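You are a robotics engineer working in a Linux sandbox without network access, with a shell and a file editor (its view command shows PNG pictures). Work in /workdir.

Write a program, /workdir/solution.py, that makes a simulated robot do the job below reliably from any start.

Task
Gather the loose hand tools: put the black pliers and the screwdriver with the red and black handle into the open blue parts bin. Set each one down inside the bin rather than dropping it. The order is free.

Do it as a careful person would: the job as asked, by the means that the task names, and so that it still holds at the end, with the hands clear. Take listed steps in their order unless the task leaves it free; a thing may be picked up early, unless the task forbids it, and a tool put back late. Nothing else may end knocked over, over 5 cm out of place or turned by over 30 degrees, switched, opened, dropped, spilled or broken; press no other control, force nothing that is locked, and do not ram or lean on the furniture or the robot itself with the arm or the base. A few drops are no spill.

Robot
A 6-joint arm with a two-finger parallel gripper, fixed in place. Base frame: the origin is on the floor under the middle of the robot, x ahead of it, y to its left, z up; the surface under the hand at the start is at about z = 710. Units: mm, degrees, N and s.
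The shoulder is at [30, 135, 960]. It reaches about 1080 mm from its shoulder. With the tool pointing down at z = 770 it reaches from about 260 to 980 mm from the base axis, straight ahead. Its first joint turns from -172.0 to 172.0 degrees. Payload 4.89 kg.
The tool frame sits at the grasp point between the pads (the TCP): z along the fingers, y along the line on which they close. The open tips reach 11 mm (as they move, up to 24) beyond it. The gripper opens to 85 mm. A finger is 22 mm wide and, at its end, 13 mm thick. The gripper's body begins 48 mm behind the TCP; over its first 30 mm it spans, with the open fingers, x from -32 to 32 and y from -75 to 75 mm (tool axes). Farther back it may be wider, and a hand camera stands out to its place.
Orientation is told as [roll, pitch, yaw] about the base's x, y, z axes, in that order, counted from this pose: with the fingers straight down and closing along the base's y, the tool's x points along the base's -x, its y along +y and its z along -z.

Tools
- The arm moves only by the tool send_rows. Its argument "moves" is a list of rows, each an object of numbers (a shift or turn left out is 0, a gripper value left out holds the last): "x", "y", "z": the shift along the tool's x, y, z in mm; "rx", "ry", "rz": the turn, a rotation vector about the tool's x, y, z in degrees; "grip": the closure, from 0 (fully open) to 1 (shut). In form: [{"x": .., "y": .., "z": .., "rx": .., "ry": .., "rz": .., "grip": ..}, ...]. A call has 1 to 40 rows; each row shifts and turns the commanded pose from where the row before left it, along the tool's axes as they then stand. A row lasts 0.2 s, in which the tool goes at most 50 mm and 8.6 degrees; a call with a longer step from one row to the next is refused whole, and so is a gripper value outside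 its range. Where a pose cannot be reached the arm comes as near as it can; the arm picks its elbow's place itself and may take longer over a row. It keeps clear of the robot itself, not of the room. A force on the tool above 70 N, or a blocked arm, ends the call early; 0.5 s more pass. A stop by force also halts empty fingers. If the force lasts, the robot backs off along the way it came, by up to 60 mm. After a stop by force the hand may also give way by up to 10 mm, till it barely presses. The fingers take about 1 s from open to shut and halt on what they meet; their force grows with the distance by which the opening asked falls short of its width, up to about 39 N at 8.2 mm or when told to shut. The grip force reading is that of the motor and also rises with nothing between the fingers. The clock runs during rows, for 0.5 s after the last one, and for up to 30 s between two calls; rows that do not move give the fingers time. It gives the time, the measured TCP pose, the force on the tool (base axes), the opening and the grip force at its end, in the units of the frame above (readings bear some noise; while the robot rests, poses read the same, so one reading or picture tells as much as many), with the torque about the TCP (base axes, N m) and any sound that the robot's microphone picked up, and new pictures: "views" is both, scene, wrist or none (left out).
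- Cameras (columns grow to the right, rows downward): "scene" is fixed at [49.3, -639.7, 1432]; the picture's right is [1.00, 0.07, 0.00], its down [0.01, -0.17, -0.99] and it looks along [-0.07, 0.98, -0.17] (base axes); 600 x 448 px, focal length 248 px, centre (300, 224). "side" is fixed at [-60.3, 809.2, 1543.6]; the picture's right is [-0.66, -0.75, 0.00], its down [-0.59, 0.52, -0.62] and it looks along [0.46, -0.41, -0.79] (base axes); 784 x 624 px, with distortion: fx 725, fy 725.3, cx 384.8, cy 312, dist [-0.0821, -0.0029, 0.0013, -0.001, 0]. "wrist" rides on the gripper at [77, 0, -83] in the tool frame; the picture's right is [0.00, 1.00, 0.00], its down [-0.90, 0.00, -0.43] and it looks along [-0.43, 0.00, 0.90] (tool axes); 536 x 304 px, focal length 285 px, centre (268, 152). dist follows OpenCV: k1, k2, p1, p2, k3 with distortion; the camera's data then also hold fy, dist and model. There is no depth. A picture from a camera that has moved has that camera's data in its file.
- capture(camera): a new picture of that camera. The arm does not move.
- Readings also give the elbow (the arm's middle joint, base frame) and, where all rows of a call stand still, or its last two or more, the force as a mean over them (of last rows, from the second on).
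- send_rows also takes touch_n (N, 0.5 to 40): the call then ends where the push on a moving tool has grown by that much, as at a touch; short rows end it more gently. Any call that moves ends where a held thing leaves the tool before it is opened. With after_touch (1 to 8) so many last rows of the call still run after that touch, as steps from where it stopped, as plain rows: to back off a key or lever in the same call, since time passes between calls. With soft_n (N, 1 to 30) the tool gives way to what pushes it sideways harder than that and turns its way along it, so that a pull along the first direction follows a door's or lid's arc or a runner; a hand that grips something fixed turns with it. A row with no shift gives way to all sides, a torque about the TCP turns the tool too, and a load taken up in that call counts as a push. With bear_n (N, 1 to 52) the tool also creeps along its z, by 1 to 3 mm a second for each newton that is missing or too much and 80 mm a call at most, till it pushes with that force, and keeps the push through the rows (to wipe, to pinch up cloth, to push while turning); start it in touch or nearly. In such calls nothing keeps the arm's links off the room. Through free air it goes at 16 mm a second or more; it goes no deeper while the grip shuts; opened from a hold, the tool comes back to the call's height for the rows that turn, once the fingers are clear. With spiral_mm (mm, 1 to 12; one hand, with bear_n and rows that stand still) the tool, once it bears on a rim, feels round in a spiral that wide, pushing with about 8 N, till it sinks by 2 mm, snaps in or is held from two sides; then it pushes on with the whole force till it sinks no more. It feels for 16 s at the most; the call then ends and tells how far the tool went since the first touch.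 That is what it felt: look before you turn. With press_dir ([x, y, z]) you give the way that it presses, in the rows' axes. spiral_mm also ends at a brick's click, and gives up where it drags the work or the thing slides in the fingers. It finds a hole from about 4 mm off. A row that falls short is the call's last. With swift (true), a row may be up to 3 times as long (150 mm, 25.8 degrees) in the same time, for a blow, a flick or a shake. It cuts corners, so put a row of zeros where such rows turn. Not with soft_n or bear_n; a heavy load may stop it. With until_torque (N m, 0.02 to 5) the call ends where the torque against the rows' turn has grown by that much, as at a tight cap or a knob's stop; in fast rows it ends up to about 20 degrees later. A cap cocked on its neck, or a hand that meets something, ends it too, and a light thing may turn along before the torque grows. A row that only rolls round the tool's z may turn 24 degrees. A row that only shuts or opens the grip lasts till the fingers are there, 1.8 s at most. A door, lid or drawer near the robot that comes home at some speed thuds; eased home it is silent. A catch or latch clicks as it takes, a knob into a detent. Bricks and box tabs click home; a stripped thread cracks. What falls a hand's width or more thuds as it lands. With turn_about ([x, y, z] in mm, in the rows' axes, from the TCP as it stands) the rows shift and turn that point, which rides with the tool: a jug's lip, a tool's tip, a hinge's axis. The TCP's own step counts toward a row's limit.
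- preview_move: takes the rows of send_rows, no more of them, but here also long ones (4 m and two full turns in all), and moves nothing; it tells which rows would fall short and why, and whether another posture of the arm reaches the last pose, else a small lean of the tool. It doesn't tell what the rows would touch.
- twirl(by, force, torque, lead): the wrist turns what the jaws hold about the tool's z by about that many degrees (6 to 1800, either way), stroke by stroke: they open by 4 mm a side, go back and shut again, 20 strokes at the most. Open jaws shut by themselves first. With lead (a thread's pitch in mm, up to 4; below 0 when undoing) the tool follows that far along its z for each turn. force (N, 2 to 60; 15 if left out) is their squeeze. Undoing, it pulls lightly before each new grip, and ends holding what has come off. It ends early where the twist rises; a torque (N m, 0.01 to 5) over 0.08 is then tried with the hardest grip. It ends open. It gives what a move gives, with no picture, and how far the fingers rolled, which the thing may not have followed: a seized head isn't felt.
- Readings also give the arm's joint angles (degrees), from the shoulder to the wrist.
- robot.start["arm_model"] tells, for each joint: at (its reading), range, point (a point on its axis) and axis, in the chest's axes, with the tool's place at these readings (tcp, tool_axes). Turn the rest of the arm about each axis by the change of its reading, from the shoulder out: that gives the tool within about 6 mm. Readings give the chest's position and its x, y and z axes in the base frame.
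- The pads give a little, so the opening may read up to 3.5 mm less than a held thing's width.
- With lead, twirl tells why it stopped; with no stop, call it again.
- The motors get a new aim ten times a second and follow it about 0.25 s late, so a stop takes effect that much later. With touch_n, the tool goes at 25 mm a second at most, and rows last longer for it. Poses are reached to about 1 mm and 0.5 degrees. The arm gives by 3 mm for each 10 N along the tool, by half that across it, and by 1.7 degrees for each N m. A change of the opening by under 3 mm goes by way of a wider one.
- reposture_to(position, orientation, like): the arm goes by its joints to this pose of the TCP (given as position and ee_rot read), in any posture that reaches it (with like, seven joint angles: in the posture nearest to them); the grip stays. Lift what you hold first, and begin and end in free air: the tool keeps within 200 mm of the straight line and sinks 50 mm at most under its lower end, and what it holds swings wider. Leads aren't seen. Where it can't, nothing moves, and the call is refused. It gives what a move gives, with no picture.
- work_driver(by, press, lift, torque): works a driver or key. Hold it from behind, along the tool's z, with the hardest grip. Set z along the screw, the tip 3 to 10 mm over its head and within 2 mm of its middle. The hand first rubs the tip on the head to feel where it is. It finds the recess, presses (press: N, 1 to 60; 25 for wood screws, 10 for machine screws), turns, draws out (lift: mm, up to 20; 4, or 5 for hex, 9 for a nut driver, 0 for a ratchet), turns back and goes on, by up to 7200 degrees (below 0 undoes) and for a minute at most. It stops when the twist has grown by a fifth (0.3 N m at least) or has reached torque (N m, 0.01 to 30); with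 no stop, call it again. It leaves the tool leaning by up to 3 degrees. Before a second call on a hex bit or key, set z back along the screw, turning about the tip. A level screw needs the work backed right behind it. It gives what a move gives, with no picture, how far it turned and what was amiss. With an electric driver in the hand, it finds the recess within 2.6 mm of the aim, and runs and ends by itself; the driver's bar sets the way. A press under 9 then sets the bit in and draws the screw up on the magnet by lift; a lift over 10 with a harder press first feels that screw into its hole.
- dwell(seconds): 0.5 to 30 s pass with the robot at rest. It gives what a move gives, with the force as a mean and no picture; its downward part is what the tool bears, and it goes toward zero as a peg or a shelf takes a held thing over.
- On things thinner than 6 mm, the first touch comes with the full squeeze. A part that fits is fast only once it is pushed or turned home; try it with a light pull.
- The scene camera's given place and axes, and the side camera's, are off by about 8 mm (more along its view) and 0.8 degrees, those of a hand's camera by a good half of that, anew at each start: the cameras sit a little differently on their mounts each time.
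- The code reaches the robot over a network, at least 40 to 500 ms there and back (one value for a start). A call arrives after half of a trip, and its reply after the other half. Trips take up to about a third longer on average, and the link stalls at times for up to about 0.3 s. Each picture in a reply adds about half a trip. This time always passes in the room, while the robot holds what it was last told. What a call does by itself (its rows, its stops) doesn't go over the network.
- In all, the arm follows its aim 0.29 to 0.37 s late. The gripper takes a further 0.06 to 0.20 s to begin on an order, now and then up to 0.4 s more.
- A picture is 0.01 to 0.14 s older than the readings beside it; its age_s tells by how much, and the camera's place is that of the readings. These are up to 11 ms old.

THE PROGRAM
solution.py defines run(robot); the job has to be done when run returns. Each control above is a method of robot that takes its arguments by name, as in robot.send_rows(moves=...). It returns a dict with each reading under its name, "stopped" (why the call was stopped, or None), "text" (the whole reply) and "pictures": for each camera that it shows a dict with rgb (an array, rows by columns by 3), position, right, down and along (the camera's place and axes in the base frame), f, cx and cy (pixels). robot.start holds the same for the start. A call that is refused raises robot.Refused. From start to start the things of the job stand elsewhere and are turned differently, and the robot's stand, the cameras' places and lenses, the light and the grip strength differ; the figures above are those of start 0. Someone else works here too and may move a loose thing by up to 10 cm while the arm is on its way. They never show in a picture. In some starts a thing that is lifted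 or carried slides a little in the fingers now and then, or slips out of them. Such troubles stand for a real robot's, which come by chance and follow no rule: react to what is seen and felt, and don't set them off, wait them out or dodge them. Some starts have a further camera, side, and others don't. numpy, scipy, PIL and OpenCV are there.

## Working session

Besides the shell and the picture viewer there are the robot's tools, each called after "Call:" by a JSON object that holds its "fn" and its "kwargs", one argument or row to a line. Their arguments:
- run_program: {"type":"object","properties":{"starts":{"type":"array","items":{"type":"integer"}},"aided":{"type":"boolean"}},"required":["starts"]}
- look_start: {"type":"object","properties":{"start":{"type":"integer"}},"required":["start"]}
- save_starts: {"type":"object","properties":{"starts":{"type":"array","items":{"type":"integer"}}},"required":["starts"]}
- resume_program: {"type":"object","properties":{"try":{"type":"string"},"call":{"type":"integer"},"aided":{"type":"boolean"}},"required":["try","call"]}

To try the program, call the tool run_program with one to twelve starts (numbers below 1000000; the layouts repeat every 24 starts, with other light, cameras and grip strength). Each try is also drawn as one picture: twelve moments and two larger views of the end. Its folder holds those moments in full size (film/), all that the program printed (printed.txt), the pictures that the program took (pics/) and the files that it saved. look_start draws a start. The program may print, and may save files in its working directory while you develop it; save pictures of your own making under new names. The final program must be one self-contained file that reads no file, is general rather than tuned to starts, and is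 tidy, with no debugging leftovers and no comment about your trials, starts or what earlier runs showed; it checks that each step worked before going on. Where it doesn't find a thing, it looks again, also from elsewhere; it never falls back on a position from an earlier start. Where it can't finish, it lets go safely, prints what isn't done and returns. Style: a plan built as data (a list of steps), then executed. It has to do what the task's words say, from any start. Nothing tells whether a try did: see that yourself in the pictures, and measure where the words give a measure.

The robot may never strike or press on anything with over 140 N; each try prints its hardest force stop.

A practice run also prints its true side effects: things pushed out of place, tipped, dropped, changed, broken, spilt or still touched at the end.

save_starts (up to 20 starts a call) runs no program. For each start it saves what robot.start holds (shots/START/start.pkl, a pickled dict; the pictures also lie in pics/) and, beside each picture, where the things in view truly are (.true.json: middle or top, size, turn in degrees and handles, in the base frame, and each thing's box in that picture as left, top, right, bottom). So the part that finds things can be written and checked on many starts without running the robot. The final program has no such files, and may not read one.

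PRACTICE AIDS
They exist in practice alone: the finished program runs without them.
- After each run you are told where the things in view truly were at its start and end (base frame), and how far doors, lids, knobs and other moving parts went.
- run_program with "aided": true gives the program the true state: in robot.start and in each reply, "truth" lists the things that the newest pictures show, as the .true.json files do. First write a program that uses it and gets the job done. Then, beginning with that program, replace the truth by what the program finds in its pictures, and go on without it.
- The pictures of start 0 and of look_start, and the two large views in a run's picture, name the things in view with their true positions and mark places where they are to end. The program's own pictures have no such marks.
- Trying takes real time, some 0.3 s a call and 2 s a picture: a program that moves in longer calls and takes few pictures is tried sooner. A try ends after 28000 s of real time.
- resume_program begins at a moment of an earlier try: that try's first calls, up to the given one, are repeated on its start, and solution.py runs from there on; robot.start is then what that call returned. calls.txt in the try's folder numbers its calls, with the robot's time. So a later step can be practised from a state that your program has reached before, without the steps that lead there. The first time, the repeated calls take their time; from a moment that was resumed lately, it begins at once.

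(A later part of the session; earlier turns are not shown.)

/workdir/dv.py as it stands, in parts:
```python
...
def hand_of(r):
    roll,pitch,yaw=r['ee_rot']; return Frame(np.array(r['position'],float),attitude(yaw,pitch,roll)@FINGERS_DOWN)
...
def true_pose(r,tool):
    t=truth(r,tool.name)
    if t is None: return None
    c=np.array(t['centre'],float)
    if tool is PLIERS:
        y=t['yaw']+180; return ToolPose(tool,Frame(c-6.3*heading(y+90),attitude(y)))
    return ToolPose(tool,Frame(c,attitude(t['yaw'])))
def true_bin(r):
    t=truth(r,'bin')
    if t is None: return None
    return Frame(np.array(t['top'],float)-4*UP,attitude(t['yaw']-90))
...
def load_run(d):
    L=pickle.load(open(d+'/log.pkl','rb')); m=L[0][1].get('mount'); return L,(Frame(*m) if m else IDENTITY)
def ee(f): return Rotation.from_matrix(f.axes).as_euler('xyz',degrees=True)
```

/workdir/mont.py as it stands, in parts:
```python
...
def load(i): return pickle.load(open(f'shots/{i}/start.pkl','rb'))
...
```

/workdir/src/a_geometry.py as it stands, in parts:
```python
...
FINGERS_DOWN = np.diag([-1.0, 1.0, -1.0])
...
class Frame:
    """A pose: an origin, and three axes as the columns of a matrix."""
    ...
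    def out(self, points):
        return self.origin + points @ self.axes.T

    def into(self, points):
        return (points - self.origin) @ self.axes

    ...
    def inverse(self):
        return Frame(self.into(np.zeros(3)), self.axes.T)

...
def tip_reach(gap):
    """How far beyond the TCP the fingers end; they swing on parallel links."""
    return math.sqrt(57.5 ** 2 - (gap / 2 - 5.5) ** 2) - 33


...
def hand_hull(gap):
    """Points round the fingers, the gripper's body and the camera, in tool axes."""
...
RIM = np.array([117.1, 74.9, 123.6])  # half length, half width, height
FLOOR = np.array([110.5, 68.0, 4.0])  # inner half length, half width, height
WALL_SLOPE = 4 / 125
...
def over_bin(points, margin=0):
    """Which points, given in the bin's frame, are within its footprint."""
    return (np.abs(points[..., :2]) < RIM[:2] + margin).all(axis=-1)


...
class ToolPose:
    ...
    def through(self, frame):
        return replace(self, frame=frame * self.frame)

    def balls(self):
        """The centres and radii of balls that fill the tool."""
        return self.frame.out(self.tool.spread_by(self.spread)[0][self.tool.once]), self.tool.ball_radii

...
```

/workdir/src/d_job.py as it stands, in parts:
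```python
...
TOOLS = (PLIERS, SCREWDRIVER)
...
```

```bash
cd /workdir && cat tr.py; cut -c1-260 runs/017_start85/trace.txt | grep -v -e spot_tool -e fit_bin | sed -n 45,130p
```

```text
import sys,re
# tr.py run first last : compact trace
d=sys.argv[1]; a=int(sys.argv[2]) if len(sys.argv)>2 else 0; b=int(sys.argv[3]) if len(sys.argv)>3 else 999
from dv import *
L,_=load_run('runs/'+d); on=a==0
for l in open(f'runs/{d}/trace.txt'):
    l=l.rstrip(); m=re.match(r'(\d+) ',l)
    if m:
        k=int(m[1]); on=a<=k<=b
        l=re.sub(r' F \[[^]]*\]','',l); l=re.sub(r'stopped in row (\d+): (the force on the tool ch.*)',r'TOUCH\1',l)
        t=L[k][1].get('truth')
        if t and 'PIC' in l: l+=' T:'+' '.join(f"{x['name'][6:9]}{[int(v) for v in x['centre']]}y{x['yaw']:.0f}t{x['tilt']}" for x in t if x['name'] in('black pliers','cross screwdriver'))
    if on:
        l=re.sub(r' \(\d+\.\ds\)| mount \[[^]]*\] \[[^]]*\]' if 'find_bin' not in l else '$^','',l).replace(', ',',').replace('.0,',',').replace('.0]',']').replace('np.float64','').replace('      ','  ').replace('search/','').replace('look_at/travel','look').replace('screwdriver','sd').replace('pliers','pl')
        print(l[:200])
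      fit_tool pliers [261.7, 847.8, 720.4] [0.5, 1.4, -69.0] sp 1.2 sup 0.94 inhand [16.9, -15.3, -19.3] [0.7, -0.2, 5.4] (0.2s)
27 set_down/set_down/let_go/set_gap 129.7 err [-0.4, 2.4, 0.1] [272.1, 867.7, 740.0] [-0.3, 1.4, -74.4] F [-0.2, -0.1, -0.2] gap 19.9 0.0 j 141.8   
28 set_down/set_down/let_go/rise 133.3 err [-0.5, 0.3, 0.7] [266.0, 841.4, 1011.0] [-0.3, 1.5, -74.4] F [0.6, 0.2, -0.4] gap 19.9 0.0 j 141.5   
29 find_tool/search/look_at/travel 142.2 err [0.2, 1.1, 0.4] [232.1, 841.0, 1010.5] [0.0, 16.8, -154.0] F [0.6, 1.0, -0.6] gap 85.3 0.1 j -134.3   
30 find_tool/search/look_at/travel 143.4 err [0.2, 1.1, 0.2] [232.1, 841.0, 1010.3] [0.0, 16.8, -154.1] F [-0.3, 0.6, 0.4] gap 85.3 0.0 j -134.3 PIC  
      fit_tool pliers [262.3, 847.6, 721.3] [0.0, -0.0, -69.3] sp 0.8 sup 0.80 inhand [54.7, 7.3, -285.3] [-16.7, -1.5, 85.1] (0.2s)
      fit_tool pliers [234.1, 924.7, 721.4] [0.0, -0.0, 110.1] sp -0.0 sup 0.46 inhand [46.8, -74.4, -287.7] [16.7, 1.7, -95.6] (0.3s)
      fit_tool pliers [265.1, 852.0, 721.4] [0.0, 0.0, 126.3] sp 9.1 sup 0.24 inhand [50.5, 4.5, -286.5] [16.5, -3.0, -80.0] (0.2s)
      fit_tool pliers [262.3, 847.6, 721.3] [0.0, -0.0, -69.3] sp 0.8 sup 0.80 inhand [54.7, 7.3, -285.3] [-16.7, -1.5, 85.1] (0.2s)
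      fit_tool pliers [234.1, 924.7, 721.4] [0.0, -0.0, 110.1] sp -0.0 sup 0.46 inhand [46.8, -74.4, -287.7] [16.7, 1.7, -95.6] (0.2s)
31 find_tool/search/look_at/travel 151.3 err [-1.0, 1.8, -0.9] [59.1, 790.3, 1156.6] [-0.2, -2.9, 90.1] F [0.2, -0.8, -1.1] gap 85.3 0.1 j -9.9 PIC  
      fit_tool screwdriver [713.9, 1205.8, 725.9] [-0.0, 0.0, -52.1] sp 0.0 sup 0.37 inhand [392.0, -653.9, -453.4] [-1.9, -2.2, -142.2] (0.2s)
      fit_tool screwdriver [643.4, 1277.1, 725.9] [0.0, 0.0, 142.2] sp 0.0 sup 0.32 inhand [463.4, -583.6, -456.7] [2.4, 1.6, 52.1] (0.2s)
32 find_tool/search/look_at/travel 155.3 err [0.4, 0.7, -1.3] [60.9, 668.5, 1169.9] [-0.1, 11.9, 90.1] F [-0.2, -0.4, -0.4] gap 85.3 0.0 j -10.6 PIC  
33 find_tool/search/look_at/travel 158.4 err [-0.4, 0.1, -1.1] [59.7, 468.3, 1168.0] [0.0, 17.0, 90.0] F [0.0, -0.6, -0.3] gap 85.3 0.0 j -13.8 PIC  
      fit_tool screwdriver [320.2, 420.3, 725.9] [0.0, 0.0, -3.8] sp 0.0 sup 0.88 inhand [83.4, -260.5, -436.8] [17.0, 1.1, -93.6] (0.2s)
      fit_tool screwdriver [217.3, 422.7, 725.9] [-0.0, -0.0, -179.0] sp 0.0 sup 0.55 inhand [85.7, -157.6, -436.1] [-17.0, 0.3, 90.9] (0.2s)
      fit_tool screwdriver [303.2, 481.2, 725.9] [-0.0, 0.0, 38.4] sp 0.0 sup 0.13 inhand [141.6, -243.5, -419.0] [13.5, -10.5, -52.8] (0.2s)
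34 find_tool/look_at/travel 163.0 err [-2.4, 1.2, 0.5] [344.0, 462.8, 1011.7] [0.1, 17.0, 58.4] F [-0.5, -1.0, -0.5] gap 85.3 0.0 j -12.0 PIC  
      fit_tool screwdriver [319.6, 419.4, 725.9] [0.0, 0.0, -3.7] sp 0.0 sup 0.90 inhand [36.0, -2.5, -287.9] [15.1, -8.0, -63.1] (0.3s)
      fit_tool screwdriver [218.3, 430.4, 725.9] [0.0, -0.0, 171.6] sp 0.0 sup 0.41 inhand [-5.8, 89.6, -300.8] [-15.7, 6.7, 112.3] (0.3s)
      best_grasp (-48, 0) sk 180 op 48 [-48.0, 0.0, 11.5] [0.0, 0.0, 180.0] cost 0.1 (0.3s)
35 reach_for/travel 170.3 err [-1.2, 2.9, -0.8] [271.6, 424.5, 887.9] [0.0, -0.1, 176.2] F [0.8, 0.8, 0.3] gap 47.8 0.1 j -129.2   
36 reach_for 175.8 err [0.9, 1.7, -0.5] [273.8, 422.5, 783.4] [0.0, -0.1, 176.2] F [-0.6, -0.8, 0.2] gap 47.8 0.0 j -129.5 PIC  
      fit_tool screwdriver [318.8, 419.4, 725.8] [-0.0, 0.1, -3.7] sp 0.0 sup 1.00 inhand [-45.3, 0.2, -57.6] [-0.0, 0.0, -179.9] (0.2s)
37 reach_for 177.8 err [-0.0, 1.4, -0.7] [271.3, 422.1, 783.2] [0.0, -0.1, 176.2] F [-0.3, -0.3, -0.4] gap 47.8 0.2 j -129.4   
38 reach_for/feel_down 180.9 err [0.6, 1.9, -0.9] [271.8, 422.8, 739.5] [0.0, -0.1, 176.2] F [-0.2, 1.1, -0.2] gap 47.8 0.1 j -129.4   
39 reach_for/feel_down 183.4 err [-0.3, 1.9, 0.0] [270.5, 422.6, 731.3] [0.0, -0.1, 176.2] F [-0.1, 0.6, -0.7] gap 47.8 0.2 j -129.2  stopped in row 9: the force on the tool changed by as much a 
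40 reach_for 185.2 err [0.3, 1.4, 0.4] [271.3, 422.1, 737.3] [0.0, -0.1, 176.2] F [0.3, 1.0, -0.5] gap 47.8 0.0 j -129.3 PIC  
      fit_tool screwdriver [319.1, 419.3, 725.1] [-0.0, 0.4, -3.7] sp 0.0 sup 1.00 inhand [-47.9, -0.4, -12.1] [-0.0, 0.3, -179.9] (0.2s)
41 pick_up/set_gap 187.4 err [0.2, 1.5, 0.5] [271.2, 422.2, 737.4] [0.0, -0.1, 176.2] F [-0.3, 0.6, 0.0] gap 33.0 42.5 j -129.3   
42 pick_up 190.9 err [1.3, 1.4, 0.9] [272.3, 422.1, 889.0] [0.0, -0.2, 176.2] F [0.2, 0.2, -1.4] gap 33.0 43.5 j -129.5 PIC  
      fit_tool screwdriver [320.6, 418.8, 878.1] [0.0, -0.0, -3.3] sp 0.0 sup 0.81 inhand [-48.5, 0.1, -10.7] [-0.0, -0.2, -179.5] (0.3s)
      best_placement tool [3.0, -25.0, 18.9] [15.0, 7.0, 180.0] hand [49.8, -22.7, 35.4] [-14.9, -7.3, -0.4] cost 2.2 (4.4s)
43 set_down/set_down/line_up/line_up/carry 200.7 err [-0.7, 2.4, -0.8] [292.5, 915.8, 887.0] [-15.0, -7.3, 96.4] F [-0.8, 1.0, 0.0] gap 33.0 42.4 j -26.4 PIC  
      fit_tool screwdriver [300.6, 868.6, 872.9] [15.0, 5.8, -83.4] sp 0.0 sup 0.90 inhand [-49.2, -0.7, -8.3] [-0.0, -1.4, -179.4] (0.3s)
      best_placement tool [5.0, -26.0, 20.5] [15.0, 7.0, 180.0] hand [52.5, -23.3, 35.6] [-15.0, -8.5, -0.2] cost 3.2 (4.4s)
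44 set_down/set_down/line_up/line_up 207.1 err [-1.2, 2.2, -0.7] [292.2, 916.8, 887.7] [-15.1, -8.6, 95.9] F [-0.4, -0.1, -0.7] gap 33.0 42.6 j -25.8   
45 set_down/set_down/feel_down 213.9 err [-1.9, 1.7, -0.6] [291.9, 916.1, 753.6] [-15.1, -8.1, 96.0] F [1.3, -0.3, 1.4] gap 33.0 42.5 j -25.9   
46 set_down/set_down/feel_down 216.8 err [-2.8, 3.2, 0.0] [291.6, 917.8, 743.8] [-15.1, -8.3, 96.0] F [0.3, -0.2, 1.4] gap 33.0 43.1 j -25.8  stopped in row 10: the force on the tool changed by as much  
47 set_down/set_down/rests_in_bin/view 218.1 err [-2.8, 3.2, 0.0] [291.6, 917.8, 743.8] [-15.1, -8.3, 96.0] F [-0.6, 0.0, 1.3] gap 33.0 42.7 j -25.8 PIC  
      fit_tool screwdriver [297.6, 871.4, 730.9] [14.9, 6.5, -85.8] sp 0.0 sup 0.83 inhand [-48.1, 0.5, -6.1] [0.0, -2.2, 178.7] (0.3s)
48 set_down/set_down/let_go/set_gap 220.1 err [-2.7, 4.5, 0.3] [291.7, 919.1, 744.1] [-15.1, -8.3, 96.0] F [-2.9, -0.9, 1.1] gap 40.0 0.0 j -25.8   
49 set_down/set_down/let_go/rise 223.7 err [-0.8, 1.4, -1.3] [287.5, 891.7, 1009.0] [-15.1, -8.3, 96.0] F [0.3, -0.5, -0.3] gap 40.0 0.1 j -26.2   
50 set_down/find_tool/search/look_at/travel 228.3 err [-1.3, 3.6, -0.8] [231.9, 841.1, 1010.0] [-0.1, 16.7, -154.2] F [-0.1, -0.2, -0.3] gap 85.1 0.1 j -134.2 PIC  
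      fit_tool screwdriver [301.8, 874.1, 729.9] [0.0, 0.0, -85.8] sp 0.0 sup 0.82 inhand [6.4, 1.2, -290.5] [-15.5, -6.2, 69.2] (0.2s)
      fit_tool screwdriver [291.8, 976.0, 729.9] [0.0, -0.0, 97.4] sp 0.0 sup 0.38 inhand [-27.4, -94.8, -300.8] [15.9, 5.3, -107.7] (0.3s)
      fit_tool screwdriver [309.3, 894.6, 729.9] [-0.0, -0.0, 46.7] sp 0.0 sup 0.18 inhand [-8.5, -13.9, -295.0] [6.0, 15.6, -158.3] (0.2s)
      fit_tool screwdriver [301.8, 874.1, 729.9] [0.0, 0.0, -85.8] sp 0.0 sup 0.82 inhand [6.4, 1.2, -290.5] [-15.5, -6.2, 69.2] (0.2s)
      fit_tool screwdriver [291.8, 976.0, 729.9] [0.0, -0.0, 97.4] sp 0.0 sup 0.38 inhand [-27.4, -94.8, -300.8] [15.9, 5.3, -107.7] (0.3s)
IN -23.864354021063793 28.13564597893621
RECOVER <run_path>.Slip: injected in
51 find_tool/search/look_at/travel 232.3 err [-0.5, 3.3, -1.0] [236.6, 841.3, 1010.0] [-0.1, 16.7, -154.2] F [0.0, -0.5, -0.3] gap 85.1 0.0 j -134.5 PIC  
      fit_tool screwdriver [301.4, 874.0, 729.9] [-0.0, 0.0, -85.8] sp 0.0 sup 0.82 inhand [11.0, -0.7, -289.2] [-15.5, -6.2, 69.2] (0.2s)
      fit_tool screwdriver [290.7, 975.6, 729.9] [-0.0, -0.0, 97.8] sp 0.0 sup 0.36 inhand [-22.1, -96.9, -299.3] [15.9, 5.2, -107.3] (0.3s)
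      fit_tool screwdriver [230.0, 945.3, 729.9] [0.0, -0.0, 141.1] sp 0.0 sup 0.17 inhand [42.8, -96.0, -279.8] [15.2, -7.0, -65.7] (0.3s)
      fit_tool screwdriver [301.4, 874.0, 729.9] [-0.0, 0.0, -85.8] sp 0.0 sup 0.82 inhand [11.0, -0.7, -289.2] [-15.5, -6.2, 69.2] (0.2s)
      fit_tool screwdriver [290.7, 975.6, 729.9] [-0.0, -0.0, 97.8] sp 0.0 sup 0.36 inhand [-22.1, -96.9, -299.3] [15.9, 5.2, -107.3] (0.3s)
      best_grasp (-48, 0) sk 180 op 48 [-44.5, -5.4, 19.7] [-15.0, -10.0, 180.0] cost 20.9 (0.7s)
52 reach_for/travel 240.4 err [-2.6, 5.0, -2.8] [291.4, 919.9, 886.3] [-15.0, -10.1, 94.2] F [0.0, -0.3, 0.3] gap 48.3 0.1 j -24.0   
53 reach_for 245.2 err [-1.7, 3.7, 0.0] [292.8, 917.8, 803.3] [-15.1, -10.1, 94.2] F [0.1, 0.2, -0.3] gap 48.3 0.0 j -24.1 PIC stopped in row 20: the force on the tool changed by as much  
RECOVER <run_path>.Setback: something is in the hand's way
54 recover/recover/rise 247.5 err [-1.9, 1.9, -1.1] [292.6, 916.0, 887.3] [-15.0, -10.1, 94.3] F [0.2, 0.0, 0.1] gap 48.3 0.0 j -24.1   
55 find_tool/search/look_at/travel/rise 249.9 err [-1.5, 3.5, -4.3] [288.1, 898.2, 1006.5] [-15.0, -10.1, 94.3] F [0.3, 0.0, 0.5] gap 48.3 0.0 j -24.3   
56 find_tool/search/look_at/travel 254.4 err [-3.0, 3.8, -0.9] [233.9, 841.5, 1011.5] [-0.2, 17.1, -154.2] F [0.3, -0.2, 0.4] gap 85.5 0.0 j -134.3 PIC  
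      fit_tool screwdriver [302.8, 874.2, 729.9] [-0.0, 0.0, -86.2] sp 0.0 sup 0.85 inhand [9.9, 1.6, -291.6] [-15.8, -6.5, 68.8] (0.2s)
      fit_tool screwdriver [292.7, 975.9, 729.9] [-0.0, -0.0, 97.6] sp 0.0 sup 0.37 inhand [-23.7, -94.3, -302.3] [16.2, 5.4, -107.4] (0.3s)
      fit_tool screwdriver [268.1, 817.8, 729.9] [-0.0, -0.0, -113.6] sp 0.0 sup 0.25 inhand [63.3, 37.2, -275.1] [-11.2, -13.0, 41.8] (0.2s)
      fit_tool screwdriver [302.8, 874.2, 729.9] [-0.0, 0.0, -86.2] sp 0.0 sup 0.85 inhand [9.9, 1.6, -291.6] [-15.8, -6.5, 68.8] (0.3s)
      fit_tool screwdriver [292.7, 975.9, 729.9] [-0.0, -0.0, 97.6] sp 0.0 sup 0.37 inhand [-23.7, -94.3, -302.3] [16.2, 5.4, -107.4] (0.3s)
      best_grasp (-48, 0) sk 180 op 48 [-44.5, -5.4, 19.7] [-15.0, -10.0, 180.0] cost 21.7 (0.8s)
57 reach_for/travel 262.7 err [-3.3, 4.6, -2.3] [293.4, 919.4, 887.6] [-15.0, -10.1, 93.9] F [-0.1, 0.6, 0.2] gap 48.3 0.0 j -23.7   
58 reach_for 267.5 err [-1.6, 3.6, 0.0] [295.6, 917.9, 804.7] [-15.2, -10.1, 93.9] F [-0.4, 0.2, 0.8] gap 48.3 0.1 j -23.8 PIC stopped in row 20: the force on the tool changed by as much  
RECOVER <run_path>.Setback: something is in the hand's way
59 recover/recover/rise 269.9 err [-2.9, 3.4, -0.3] [294.3, 917.7, 888.1] [-15.0, -10.1, 93.9] F [-0.7, 0.0, 0.0] gap 48.3 0.0 j -23.8   
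60 find_tool/search/look_at/travel/rise 272.3 err [0.1, 2.6, 0.2] [292.3, 897.5, 1010.7] [-15.0, -10.1, 93.9] F [0.0, -0.5, 1.0] gap 48.3 0.1 j -24.1   
61 find_tool/search/look_at/travel 276.8 err [-1.1, 2.9, -0.5] [236.9, 841.0, 1009.9] [0.0, 17.1, -154.1] F [0.2, -0.5, 0.3] gap 85.1 0.0 j -134.5 PIC  
      fit_tool screwdriver [302.3, 874.3, 729.9] [0.0, 0.0, -86.2] sp 0.0 sup 0.81 inhand [12.2, -1.4, -289.2] [-15.9, -6.3, 68.8] (0.2s)
      fit_tool screwdriver [291.4, 975.5, 729.9] [-0.0, -0.0, 98.3] sp 0.0 sup 0.41 inhand [-20.7, -97.2, -299.3] [16.3, 5.1, -106.9] (0.2s)
      fit_tool screwdriver [231.0, 946.8, 729.9] [0.0, -0.0, 140.4] sp 0.0 sup 0.23 inhand [43.2, -97.7, -279.7] [15.6, -7.0, -66.5] (0.2s)
      fit_tool screwdriver [302.3, 874.3, 729.9] [0.0, 0.0, -86.2] sp 0.0 sup 0.81 inhand [12.2, -1.4, -289.2] [-15.9, -6.3, 68.8] (0.2s)
      fit_tool screwdriver [291.4, 975.5, 729.9] [-0.0, -0.0, 98.3] sp 0.0 sup 0.41 inhand [-20.7, -97.2, -299.3] [16.3, 5.1, -106.9] (0.2s)
      best_grasp (-64, 0) sk 180 op 48 [-58.6, -5.6, 20.1] [-15.0, -15.0, 180.0] cost 22.7 (0.5s)
62 reach_for/travel 284.7 err [0.1, 1.2, -0.3] [294.3, 930.5, 888.3] [-15.0, -15.1, 94.1] F [0.6, -0.2, -0.6] gap 48.4 0.0 j -23.6   
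63 reach_for 289.6 err [-1.0, 2.6, 0.0] [292.7, 932.7, 803.9] [-15.4, -15.2, 94.1] F [-1.6, 0.1, 1.2] gap 47.8 0.1 j -23.5 PIC stopped in row 20: the force on the tool changed by as much  
RECOVER <run_path>.Setback: something is in the hand's way
```

View /workdir/runs/017_start85/film.png

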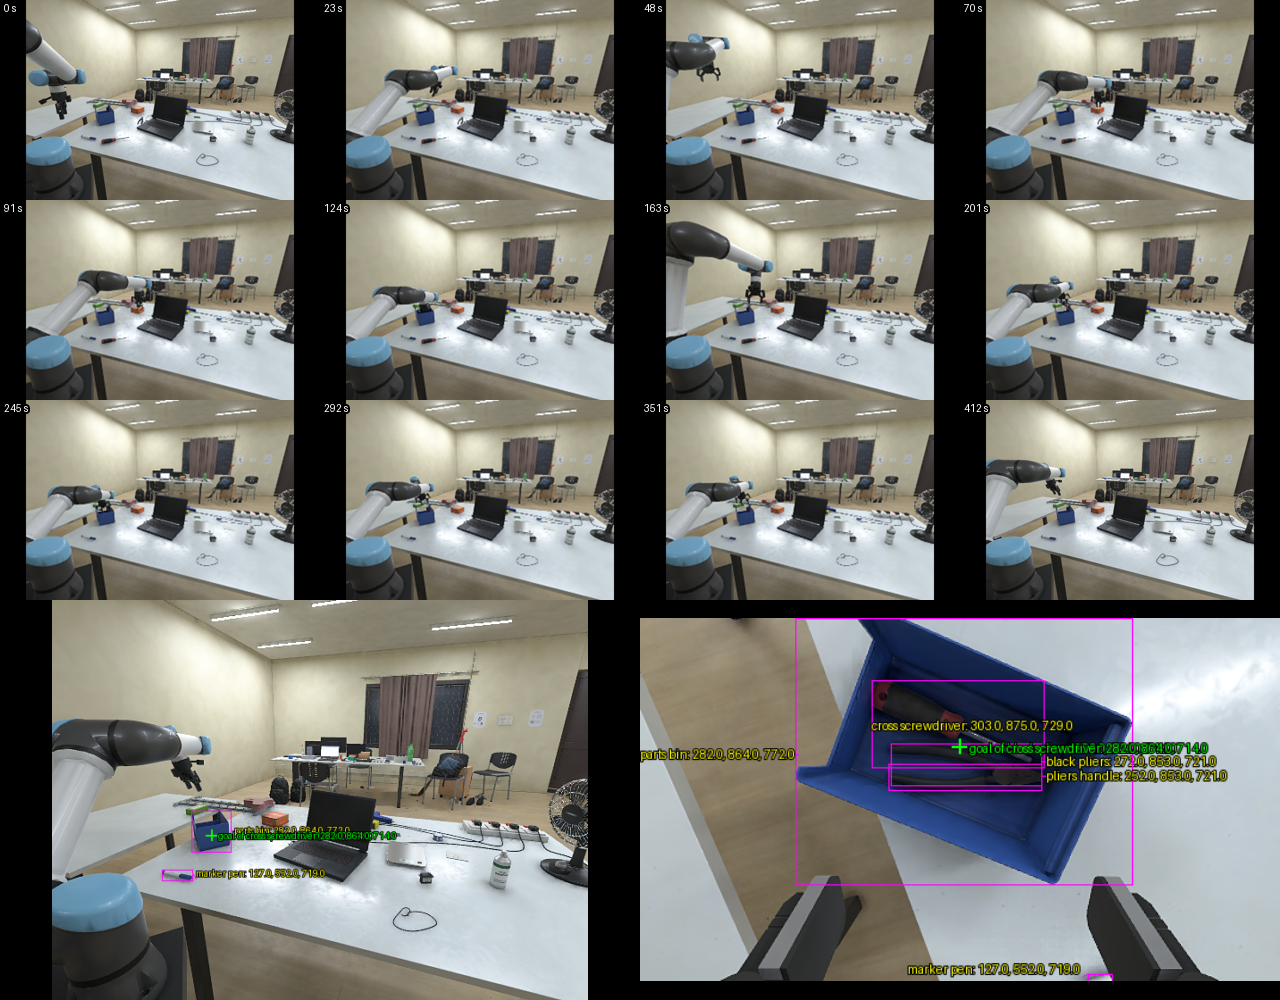

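```bash
cd /workdir && cat > t14.py <<'E'
from dv import *
for run in sys.argv[1:]:
    L,m=load_run('runs/'+run); b=None
    for k,(tag,r) in enumerate(L):
        b=true_bin(r) or b
        if r.get('stopped') and 'as was asked' in r['stopped'] and b is not None:
            h=hand_of(r); hb=b.inverse()*h
            if hb.origin[2]>50 and over_bin(hb.origin,80):
                P=hand_hull(r['finger_gap']); Q=hb.out(P); low=Q[:,2]<RIM[2]+15
                d=np.minimum(FLOOR[1]+WALL_SLOPE*Q[:,2]-np.abs(Q[:,1]),FLOOR[0]+WALL_SLOPE*Q[:,2]-np.abs(Q[:,0])); d[~low]=99; i=d.argmin()
                print(run,k,tag[-22:],'hand',hb.origin,ee(hb*Frame(np.zeros(3),FINGERS_DOWN)),'gap',r['finger_gap'],'pt',P[i],'at',Q[i],'d %.1f'%d[i], 'bin',b.origin,round(b.yaw))
E
python t14.py 017_start85 017_start83 016_start7{3,4,5,6,7,8,9} 016_start81; grep fit_bin runs/017_start85/trace.txt | cut -c1-150
```

```text
017_start85 53 reach_for hand [ 53.5 -17.5  93.3] [-15.1 -10.1  -0.8] gap 48.3 pt [-11.  -37.1  21.4] at [ 65.7 -59.1  84.4] d 11.6 bin [280. 863. 710.] 95
017_start85 58 reach_for hand [ 53.3 -20.3  94.7] [-15.2 -10.1  -1.1] gap 48.3 pt [-11.  -37.1  21.4] at [ 65.3 -62.   85.9] d 8.7 bin [280. 863. 710.] 95
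017_start85 63 reach_for hand [ 68.3 -18.7  93.9] [-15.4 -15.2  -0.9] gap 47.8 pt [-11.  -36.9  21.5] at [ 81.2 -60.2  86.3] d 10.5 bin [280. 863. 710.] 95
017_start85 68 reach_for hand [ 55.3 -20.9  94.8] [-15.5 -10.   -1. ] gap 48.4 pt [-11.  -37.2  21.4] at [ 67.2 -62.7  86.2] d 8.1 bin [280. 863. 710.] 95
017_start85 73 reach_for hand [ 69.5 -21.1  95.4] [-15.7 -15.   -0.8] gap 48.3 pt [-11.  -37.1  21.4] at [ 82.3 -62.9  88.1] d 7.9 bin [280. 863. 710.] 95
017_start85 78 reach_for hand [ 39.7 -19.   93.5] [-15.8  -5.1  -0.1] gap 46.8 pt [ 11.  -36.4  21.6] at [ 29.6 -59.9  81.7] d 10.7 bin [281. 864. 710.] 94
017_start85 83 reach_for hand [ 70.4 -18.5  92.7] [-16.  -15.1  -0.5] gap 48.1 pt [ 10.  65. -70.] at [ 48.6  63.5 137.8] d 8.9 bin [282. 864. 710.] 94
017_start85 88 reach_for hand [ 54.1 -18.9  92.6] [-16.3 -10.2  -0.6] gap 47.9 pt [-11.  -37.   21.5] at [ 66.3 -60.5  84.5] d 10.2 bin [282. 864. 710.] 94
017_start83 116 reach_for hand [58.9 19.4 92. ] [ 15.1   4.9 -15. ] gap 48.0 pt [11.  37.  21.4] at [58.  62.4 81.9] d 8.2 bin [186. 727. 710.] -14
016_start76 37 reach_for hand [68.6 32.3 89.3] [  -9.9   30.1 -160.4] gap 19.6 pt [ 11.  -22.8  24.3] at [78.1 63.9 77.5] d 6.5 bin [331. 574. 710.] -43
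016_start76 42 reach_for hand [66.5 32.1 88. ] [ -10.1   29.8 -160.2] gap 19.9 pt [ 11.  -22.9  24.3] at [75.7 63.9 76.2] d 6.5 bin [331. 574. 710.] -43
016_start76 47 reach_for hand [66.8 32.6 88.5] [  -9.7   29.9 -160.1] gap 19.8 pt [ 11.  -22.9  24.3] at [76.1 64.4 76.5] d 6.1 bin [331. 574. 710.] -43
016_start76 52 reach_for hand [67.3 31.5 89.1] [ -10.    30.1 -160.1] gap 20.2 pt [ 11.  -23.1  24.3] at [76.4 63.5 77.4] d 6.9 bin [332. 574. 710.] -43
016_start76 57 reach_for hand [66.6 32.1 88.3] [ -10.1   30.1 -160. ] gap 20.4 pt [ 11.  -23.2  24.3] at [75.7 64.2 76.6] d 6.3 bin [332. 575. 710.] -43
016_start76 62 reach_for hand [ 65.6  31.5 110.4] [ -10.1   29.8 -160.4] gap 20.3 pt [ 11.  -23.1  24.3] at [74.8 63.5 98.6] d 7.7 bin [333. 575. 710.] -42
016_start76 67 reach_for hand [ 68.4  32.7 110.8] [ -10.2   30.  -160.4] gap 19.9 pt [ 11.  -22.9  24.3] at [77.7 64.5 99.1] d 6.6 bin [333. 575. 710.] -42
016_start76 131 reach_for hand [ 65.6  32.4 110.6] [  -9.9   30.2 -160.4] gap 19.8 pt [ 11.  -22.9  24.3] at [75.  64.2 98.8] d 7.0 bin [334. 575. 710.] -42
016_start76 136 reach_for hand [ 67.3  33.  111.2] [ -10.1   29.8 -160.3] gap 20.7 pt [ 11.  -23.4  24.3] at [76.4 65.2 99.5] d 6.0 bin [334. 576. 710.] -42
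016_start76 141 reach_for hand [ 66.5  33.  110.2] [  -9.9   30.1 -159.6] gap 19.8 pt [ 11.  -22.9  24.3] at [75.5 64.9 98.4] d 6.3 bin [335. 576. 710.] -42
016_start76 146 reach_for hand [ 66.   33.3 111.2] [  -9.9   30.2 -159.6] gap 19.4 pt [ 11.  -22.7  24.3] at [75.1 65.  99.4] d 6.2 bin [335. 576. 710.] -42
016_start76 151 reach_for hand [ 66.   33.3 110.5] [  -9.9   30.2 -159.5] gap 20.5 pt [ 11.  -23.2  24.3] at [74.8 65.5 98.8] d 5.7 bin [335. 576. 710.] -42
016_start76 156 reach_for hand [ 67.7  33.6 111.1] [ -10.2   30.1 -159.5] gap 20.0 pt [ 11.  -23.   24.3] at [76.5 65.7 99.4] d 5.5 bin [335. 577. 710.] -42
016_start76 161 reach_for hand [66.2 31.7 88. ] [ -10.    30.  -160.6] gap 19.5 pt [ 11.  -22.8  24.3] at [75.8 63.3 76.2] d 7.1 bin [336. 577. 710.] -41
016_start81 26 ver/put_back/feel_down hand [-54.1  40.2 177.2] [   0.2   -0.3 -123.5] gap 12.2 pt [-11.  -19.1  24.5] at [-76.1  41.5 152.7] d 99.0 bin [642. 674. 710.] 178
016_start81 28 ver/put_back/feel_down hand [-72.5  42.9 179.4] [   1.2   -0.2 -118.3] gap 13.5 pt [-11.  -19.8  24.5] at [-94.7  42.2 154.5] d 99.0 bin [653. 676. 710.] 173
016_start81 31 ver/put_back/feel_down hand [-50.8  36.5 176.2] [  -0.8    0.  -117.7] gap 11.9 pt [-11.  -18.9  24.5] at [-73.   35.7 152. ] d 99.0 bin [653. 676. 710.] 172
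016_start81 33 ver/put_back/feel_down hand [-71.9  44.2 179.2] [   0.3   -0.5 -112.2] gap 12.6 pt [-11.  -19.3  24.5] at [-93.9  41.  154.7] d 99.0 bin [662. 684. 710.] 167
016_start81 36 ver/put_back/feel_down hand [-47.6  45.2 175.3] [  -0.9   -0.2 -108.9] gap 12.5 pt [-11.  -19.2  24.5] at [-69.7  41.  151.1] d 99.0 bin [666. 689. 710.] 163
      fit_bin [276.0, 861.3, 710.4] [0.0, 0.0, 96.5] mount [-2.2, -3.6, 1.0] [0.4, 0.1, -0.4] sup 1.00 ov 0.92 (0.4s)
      fit_bin [277.1, 863.0, 710.4] [0.0, 0.0, 96.5] mount [-2.2, -3.6, 1.0] [0.4, 0.1, -0.4] sup 0.96 ov 0.97 (0.1s)
      fit_bin [277.1, 863.0, 710.4] [0.0, 0.0, 96.5] mount [-2.2, -3.6, 1.0] [0.4, 0.1, -0.4] sup 0.00 ov 0.95 (0.0s)
      fit_bin [276.0, 862.8, 710.4] [0.0, 0.0, 96.4] mount [-2.2, -3.6, 1.0] [0.4, 0.1, -0.4] sup 0.94 ov 0.98 (0.0s)
      fit_bin [276.2, 861.7, 710.4] [0.0, 0.0, 96.5] mount [-2.2, -3.6, 1.0] [0.4, 0.1, -0.4] sup 0.99 ov 0.96 (0.0s)
      fit_bin [276.2, 861.7, 710.4] [0.0, 0.0, 96.5] mount [-2.2, -3.6, 1.0] [0.4, 0.1, -0.4] sup 0.99 ov 0.96 (0.0s)
      fit_bin [276.9, 862.9, 710.4] [0.0, 0.0, 96.5] mount [-2.2, -3.6, 1.0] [0.4, 0.1, -0.4] sup 0.96 ov 0.98 (0.1s)
      fit_bin [275.8, 861.8, 710.4] [0.0, 0.0, 96.1] mount [-2.2, -3.6, 1.0] [0.4, 0.1, -0.4] sup 1.00 ov 0.96 (0.1s)
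      fit_bin [280.0, 862.4, 710.4] [0.0, 0.0, 95.3] mount [-2.2, -3.6, 1.0] [0.4, 0.1, -0.4] sup 1.00 ov 0.97 (0.0s)
      fit_bin [280.0, 862.4, 710.4] [0.0, 0.0, 95.3] mount [-2.2, -3.6, 1.0] [0.4, 0.1, -0.4] sup 1.00 ov 0.97 (0.0s)
      fit_bin [279.7, 862.3, 710.4] [0.0, 0.0, 95.3] mount [-2.2, -3.6, 1.0] [0.4, 0.1, -0.4] sup 1.00 ov 0.96 (0.0s)
      fit_bin [279.7, 862.3, 710.4] [0.0, 0.0, 95.3] mount [-2.2, -3.6, 1.0] [0.4, 0.1, -0.4] sup 1.00 ov 0.96 (0.0s)
      fit_bin [281.1, 862.7, 710.4] [0.0, 0.0, 94.9] mount [-2.2, -3.6, 1.0] [0.4, 0.1, -0.4] sup 0.99 ov 0.96 (0.0s)
      fit_bin [281.1, 862.7, 710.4] [0.0, 0.0, 94.9] mount [-2.2, -3.6, 1.0] [0.4, 0.1, -0.4] sup 0.99 ov 0.96 (0.0s)
      fit_bin [280.7, 862.7, 710.4] [0.0, 0.0, 94.9] mount [-2.2, -3.6, 1.0] [0.4, 0.1, -0.4] sup 1.00 ov 0.97 (0.1s)
      fit_bin [280.7, 862.7, 710.4] [0.0, 0.0, 94.9] mount [-2.2, -3.6, 1.0] [0.4, 0.1, -0.4] sup 1.00 ov 0.97 (0.0s)
      fit_bin [281.0, 862.7, 710.4] [0.0, 0.0, 94.8] mount [-2.2, -3.6, 1.0] [0.4, 0.1, -0.4] sup 1.00 ov 0.97 (0.0s)
      fit_bin [281.0, 862.7, 710.4] [0.0, 0.0, 94.8] mount [-2.2, -3.6, 1.0] [0.4, 0.1, -0.4] sup 1.00 ov 0.97 (0.0s)
      fit_bin [281.3, 862.8, 710.4] [0.0, 0.0, 94.8] mount [-2.2, -3.6, 1.0] [0.4, 0.1, -0.4] sup 1.00 ov 0.95 (0.0s)
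      fit_bin [281.3, 862.8, 710.4] [0.0, 0.0, 94.8] mount [-2.2, -3.6, 1.0] [0.4, 0.1, -0.4] sup 1.00 ov 0.95 (0.0s)
      fit_bin [281.1, 862.7, 710.4] [0.0, 0.0, 94.8] mount [-2.2, -3.6, 1.0] [0.4, 0.1, -0.4] sup 0.99 ov 0.97 (0.0s)
      fit_bin [281.1, 862.7, 710.4] [0.0, 0.0, 94.8] mount [-2.2, -3.6, 1.0] [0.4, 0.1, -0.4] sup 0.99 ov 0.97 (0.0s)
      fit_bin [282.6, 863.3, 710.4] [0.0, 0.0, 94.4] mount [-2.2, -3.6, 1.0] [0.4, 0.1, -0.4] sup 0.99 ov 0.96 (0.1s)
      fit_bin [282.6, 863.3, 710.4] [0.0, 0.0, 94.4] mount [-2.2, -3.6, 1.0] [0.4, 0.1, -0.4] sup 0.99 ov 0.96 (0.1s)
      fit_bin [283.2, 863.5, 710.4] [0.0, 0.0, 94.1] mount [-2.2, -3.6, 1.0] [0.4, 0.1, -0.4] sup 0.99 ov 0.97 (0.1s)
      fit_bin [283.2, 863.5, 710.4] [0.0, 0.0, 94.1] mount [-2.2, -3.6, 1.0] [0.4, 0.1, -0.4] sup 0.99 ov 0.97 (0.1s)
      fit_bin [283.1, 863.9, 710.4] [0.0, 0.0, 94.1] mount [-2.2, -3.6, 1.0] [0.4, 0.1, -0.4] sup 0.99 ov 0.97 (0.1s)
      fit_bin [283.1, 863.9, 710.4] [0.0, 0.0, 94.1] mount [-2.2, -3.6, 1.0] [0.4, 0.1, -0.4] sup 0.99 ov 0.97 (0.0s)
```

```bash
cd /workdir && cat t3.py | head -30; python - <<'E'
from dv import *
L,m=load_run('runs/017_start85')
ims=[]
for k in (5,7,53,43):
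    r=L[k][1]
    if not r.get('pictures'): print('none',k); continue
    a=(255*(r['pictures']['wrist']['rgb']/255.)**.5).astype(np.uint8)
    ims.append(cv2.resize(a,None,fx=1.7,fy=1.7,interpolation=cv2.INTER_CUBIC))
cv2.imwrite('v/m.png',np.vstack([np.hstack(ims[:2]),np.hstack(ims[2:4])])[...,::-1])
E
```

```text
from dv import *
L,m=load_run(sys.argv[1]); ims=[];lab=[]
for k in map(int,sys.argv[2:]):
    r=L[k][1]; v=view_of(r,m); ps=[p for p in (true_pose(r,t) for t in TOOLS) if p]
    print(k,[(t['name'],t.get('centre'),t.get('tilt')) for t in r['truth'] if 'pliers' in t['name'] or 'screw' in t['name']])
    ims.append(show(r,v,ps,[true_bin(r)] if true_bin(r) else []));lab.append(k)
mont(ims,2,'v/m.png',lab)
```

View /workdir/v/m.png

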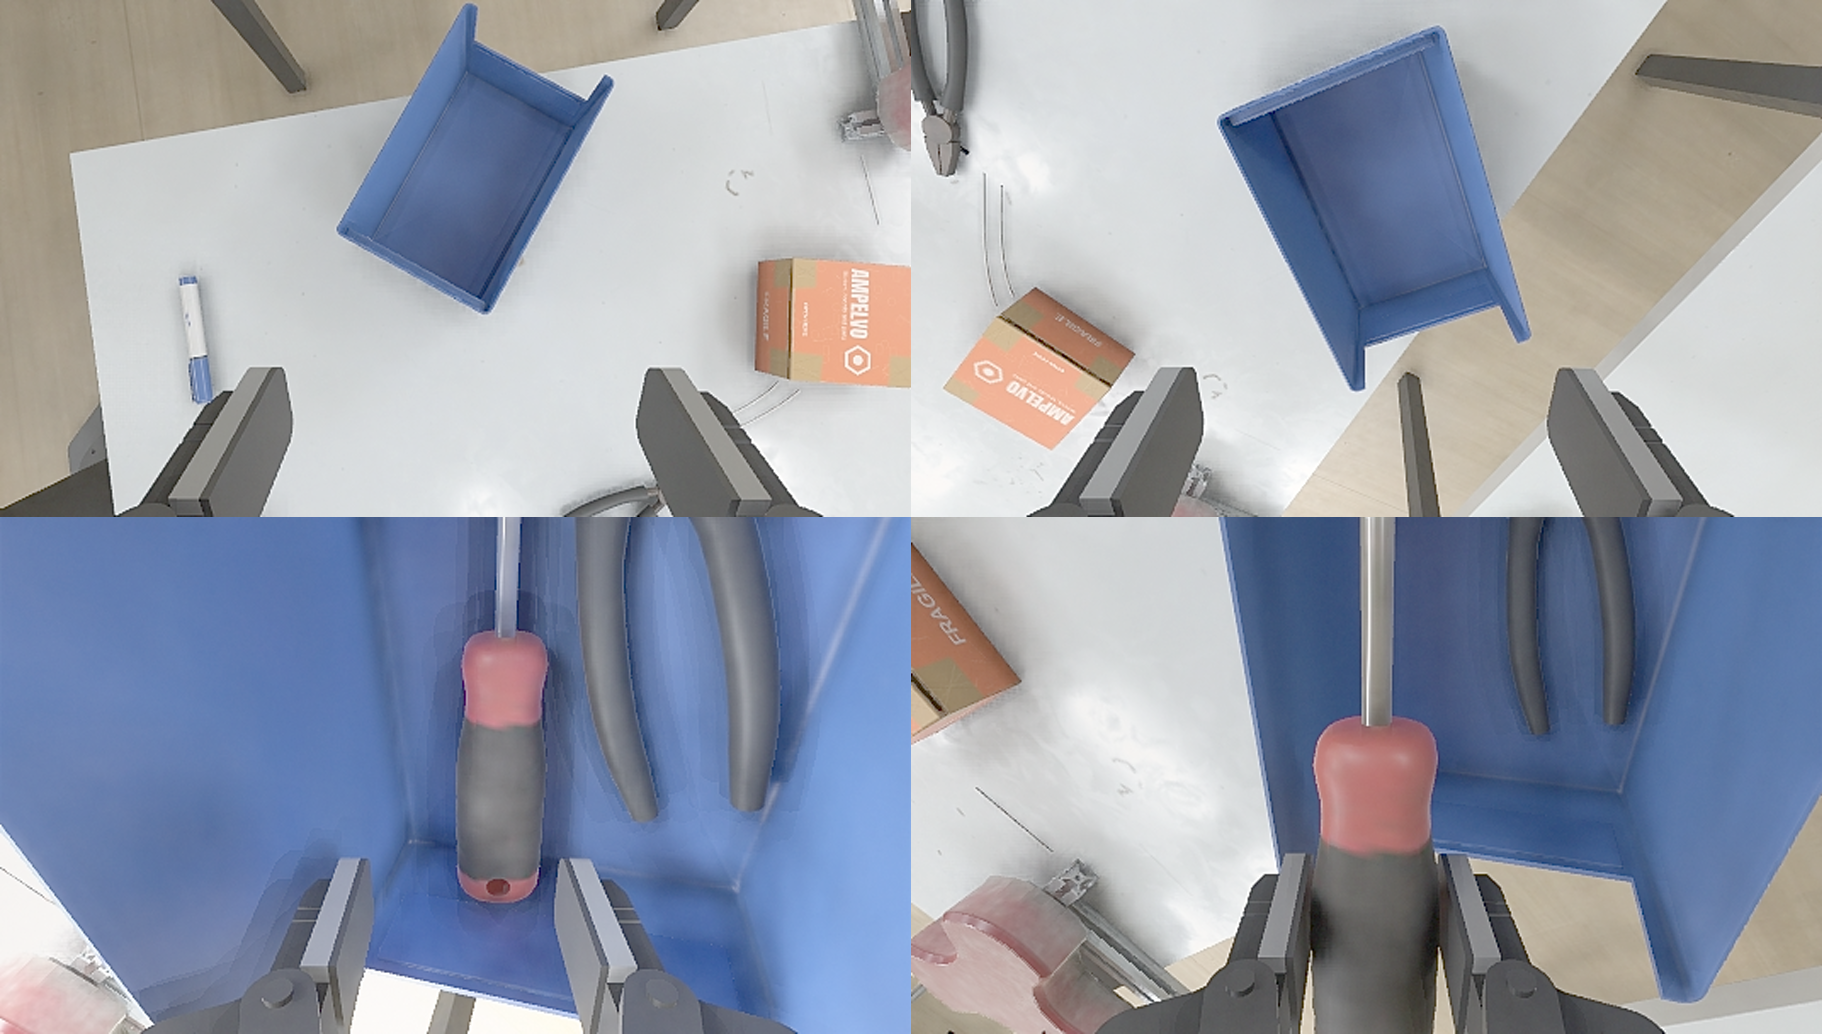

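```bash
cd /workdir && cat > t14.py <<'E'
from dv import *
for run in sys.argv[1:]:
    L,m=load_run('runs/'+run); b=None
    for k,(tag,r) in enumerate(L):
        b=true_bin(r) or b
        if r.get('stopped') and 'as was asked' in r['stopped'] and b is not None and 'put_back' not in tag:
            h=hand_of(r); hb=b.inverse()*h; g=r['finger_gap']
            if hb.origin[2]>50 and over_bin(hb.origin,80):
                out=[]
                for s in (1,-1):
                    line=np.array([(x,s*72,RIM[2]) for x in np.arange(-117,117,.5)]); Q=hb.into(line)
                    for x in (-13,13):
                        q=Q[np.abs(Q[:,0]-x).argmin()]
                        if abs(q[1])-g/2<55: out.append(f'x{q[0]:.0f}: back {tip_reach(g)-q[2]:.1f} out {abs(q[1])-g/2:.1f}')
                print(run,k,tag[-12:],hb.origin,'gap',g,'F',hb.axes.T@b.axes.T@np.array(r['contact_force']),out)
E
python t14.py $(ls runs | grep -E '^01[0-7]')
```

```text
013_start53 58 wn/feel_down [ 34.6 -13.5 171.8] gap 12.3 F [-0.3 -0.3  1.7] ['x-13: back -26.9 out 49.3', 'x13: back -35.5 out 41.3']
013_start53 67 wn/feel_down [ 42.1 -10.5 170.2] gap 12.2 F [-0.   0.4  2.8] ['x-13: back -25.1 out 51.6', 'x13: back -37.6 out 45.5']
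013_start53 76 wn/feel_down [ 39.9  -7.9 171.4] gap 12.3 F [ 0.1 -0.6  1.5] ['x-13: back -27.6 out 53.6', 'x13: back -37.0 out 47.4']
013_start53 85 wn/feel_down [ 15.2  -5.6 174.4] gap 12.3 F [-1.3  0.9  2.4] ['x-13: back -31.9 out 54.3', 'x13: back -45.2 out 49.7']Traceback (most recent call last):
  File "/workdir/t14.py", line 5, in <module>
    b=true_bin(r) or b
      ~~~~~~~~^^^
  File "/workdir/dv.py", line 22, in true_bin
    return Frame(np.array(t['top'],float)-4*UP,attitude(t['yaw']-90))
                          ~^^^^^^^
KeyError: 'top'
```

```bash
cd /workdir && sed -i "s/    t=truth(r,'bin')/    t=next((t for t in r.get('truth',[]) if 'bin' in t['name'] and 'top' in t),None)/" dv.py && python t14.py $(ls runs | grep -E '^01[0-7]') | grep -v 013_start53
```

```text
016_start76 37 reach_for [68.6 32.3 89.3] gap 19.6 F [ 0.3  0.5 -1.3] ['x-13: back 61.4 out 52.1', 'x13: back 48.4 out 38.9']
016_start76 42 reach_for [66.5 32.1 88. ] gap 19.9 F [-0.1 -0.  -1.1] ['x-13: back 62.4 out 52.9', 'x13: back 49.6 out 39.6']
016_start76 47 reach_for [66.8 32.6 88.5] gap 19.8 F [ 0.2  0.3 -1.1] ['x-13: back 62.5 out 52.1', 'x13: back 49.5 out 38.8']
016_start76 52 reach_for [67.3 31.5 89.1] gap 20.2 F [-1.  -0.6 -1.1] ['x-13: back 61.3 out 52.9', 'x13: back 48.3 out 39.6']
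016_start76 57 reach_for [66.6 32.1 88.3] gap 20.4 F [-0.5 -0.2 -0.9] ['x-13: back 62.1 out 52.8', 'x13: back 49.2 out 39.3']
016_start76 62 reach_for [ 65.6  31.5 110.4] gap 20.3 F [ 0.2 -0.3 -0.7] ['x-13: back 37.8 out 44.2', 'x13: back 24.9 out 31.0']
016_start76 67 reach_for [ 68.4  32.7 110.8] gap 19.9 F [-1.1  0.1 -0.1] ['x-13: back 37.5 out 43.0', 'x13: back 24.6 out 29.8']
016_start76 131 reach_for [ 65.6  32.4 110.6] gap 19.8 F [-0.4 -0.9 -0.1] ['x-13: back 38.0 out 43.3', 'x13: back 24.9 out 30.1']
016_start76 136 reach_for [ 67.3  33.  111.2] gap 20.7 F [ 0.   0.  -0.6] ['x-13: back 37.0 out 42.0', 'x13: back 24.3 out 28.9']
016_start76 141 reach_for [ 66.5  33.  110.2] gap 19.8 F [-0.7 -0.2 -0. ] ['x-13: back 38.5 out 43.5', 'x13: back 25.4 out 29.7']
016_start76 146 reach_for [ 66.   33.3 111.2] gap 19.4 F [ 0.2 -0.3  0.4] ['x-13: back 37.3 out 42.8', 'x13: back 24.4 out 29.2']
016_start76 151 reach_for [ 66.   33.3 110.5] gap 20.5 F [ 0.7 -0.2 -0.2] ['x-13: back 38.0 out 42.6', 'x13: back 25.1 out 29.0']
016_start76 156 reach_for [ 67.7  33.6 111.1] gap 20.0 F [ 0.  -0.1  0.1] ['x-13: back 37.3 out 42.4', 'x13: back 24.4 out 28.7']
016_start76 161 reach_for [66.2 31.7 88. ] gap 19.5 F [ 0.3  0.4 -1. ] ['x-13: back 62.6 out 53.0', 'x13: back 49.8 out 40.1']
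017_start83 116 reach_for [58.9 19.4 92. ] gap 48.0 F [ 0.  -0.1 -0.9] ['x-13: back 37.9 out 41.3', 'x13: back 37.5 out 33.8', 'x-13: back 76.7 out 54.8']
017_start85 53 reach_for [ 53.5 -17.5  93.3] gap 48.3 F [-0.1 -0.   0.3] ['x-13: back 72.2 out 55.0', 'x13: back 76.6 out 53.4', 'x-13: back 34.7 out 35.8', 'x13: back 39.1 out 37.3']
017_start85 58 reach_for [ 53.3 -20.3  94.7] gap 48.3 F [-0.4  0.2 -0.8] ['x-13: back 34.0 out 32.7', 'x13: back 38.3 out 34.4']
017_start85 63 reach_for [ 68.3 -18.7  93.9] gap 47.8 F [-0.5  1.2 -1.5] ['x13: back 78.6 out 54.1', 'x-13: back 33.6 out 34.6', 'x13: back 40.3 out 36.9']
017_start85 68 reach_for [ 55.3 -20.9  94.8] gap 48.4 F [ 0.  -0.3 -0.9] ['x-13: back 33.7 out 32.1', 'x13: back 38.0 out 33.8']
017_start85 73 reach_for [ 69.5 -21.1  95.4] gap 48.3 F [ 1.2  0.3 -0.4] ['x-13: back 32.5 out 31.7', 'x13: back 39.0 out 33.9']
017_start85 78 reach_for [ 39.7 -19.   93.5] gap 46.8 F [ 0.6  0.3 -0.3] ['x-13: back 35.2 out 35.5', 'x13: back 37.4 out 36.2']
017_start85 83 reach_for [ 70.4 -18.5  92.7] gap 48.1 F [ 0.4  2.  -1. ] ['x13: back 80.4 out 52.9', 'x-13: back 34.1 out 35.2', 'x13: back 40.8 out 37.4']
017_start85 88 reach_for [ 54.1 -18.9  92.6] gap 47.9 F [ 0.5  0.6 -0.6] ['x13: back 79.4 out 53.6', 'x-13: back 34.6 out 35.1', 'x13: back 38.9 out 36.7']
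```

```bash
cd /workdir && cat > t15.py <<'E'
from dv import *
rows=set()
for run in sys.argv[1:]:
    try: L,m=load_run('runs/'+run)
    except Exception: continue
    for k,(tag,r) in enumerate(L):
        b=true_bin(r)
        if b is None or 'find_tool' not in tag: continue
        for t in TOOLS:
            p=true_pose(r,t)
            if p is None: continue
            q=p.through(b.inverse()); c,rad=q.balls()
            if over_bin(c).all() and q.frame.origin[2]<t.axis_height+7:
                rows.add((t.name,round(float((np.abs(c[:,1])+rad).max())),round(float((c[:,0]+rad).max())),round(float((c[:,0]-rad).min())),run))
for n in ('pliers','screwdriver'):
    R=[r for r in rows if r[0]==n]
    print(n,len(R)); print(' y',[(r[1],r[4]) for r in sorted(R,key=lambda r:-r[1])[:14]]); print(' +x',[r[2] for r in sorted(R,key=lambda r:-r[2])[:14]]); print(' -x',[r[3] for r in sorted(R,key=lambda r:r[3])[:14]])
E
python t15.py $(ls runs | grep -E '^0(09|1[0-7])'); python - <<'E'
import json,glob
f=glob.glob('/workdir/shots/*/pics/*wrist*.true.json')
for x in f:
    for t in json.load(open(x)) if isinstance(json.load(open(x)),list) else json.load(open(x)).get('things',[]):
        if 'bin' in t['name']: print(t)
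    break
f=glob.glob('/workdir/shots/*/pics/*scene*.true.json')
d=json.load(open(f[0])); print([t for t in (d if isinstance(d,list) else sum([v for v in d.values() if isinstance(v,list)],[])) if 'bin' in str(t)])
E
```

```text
pliers 94
 y [(75, '016_start74'), (74, '016_start74'), (74, '017_start83'), (74, '016_start74'), (73, '017_start83'), (73, '016_start74'), (72, '016_start74'), (72, '016_start74'), (71, '017_start83'), (67, '013_start53'), (66, '013_start53'), (64, '013_start55'), (64, '016_start73'), (63, '013_start53')]
 +x [116, 111, 109, 108, 107, 106, 105, 105, 105, 105, 105, 105, 105, 105]
 -x [-109, -100, -100, -99, -99, -98, -98, -98, -97, -97, -96, -96, -96, -96]
screwdriver 69
 y [(77, '016_start79'), (74, '017_start83'), (73, '017_start83'), (71, '010_start9'), (67, '016_start77'), (67, '016_start79'), (66, '016_start81'), (64, '017_start82'), (63, '017_start83'), (62, '011_start38'), (62, '016_start79'), (61, '012_start64'), (61, '012_start71'), (60, '012_start62')]
 +x [111, 111, 111, 111, 110, 110, 110, 110, 110, 110, 109, 109, 109, 109]
 -x [-103, -102, -102, -101, -101, -101, -101, -101, -100, -100, -100, -100, -100, -100]
{'name': 'parts bin', 'top': [296.0, 805.0, 714.0], 'size': [136.0, 221.0], 'yaw': 42.0}
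[{'name': 'parts bin', 'top': [296.0, 805.0, 714.0], 'size': [136.0, 221.0], 'yaw': 42.0}]
```

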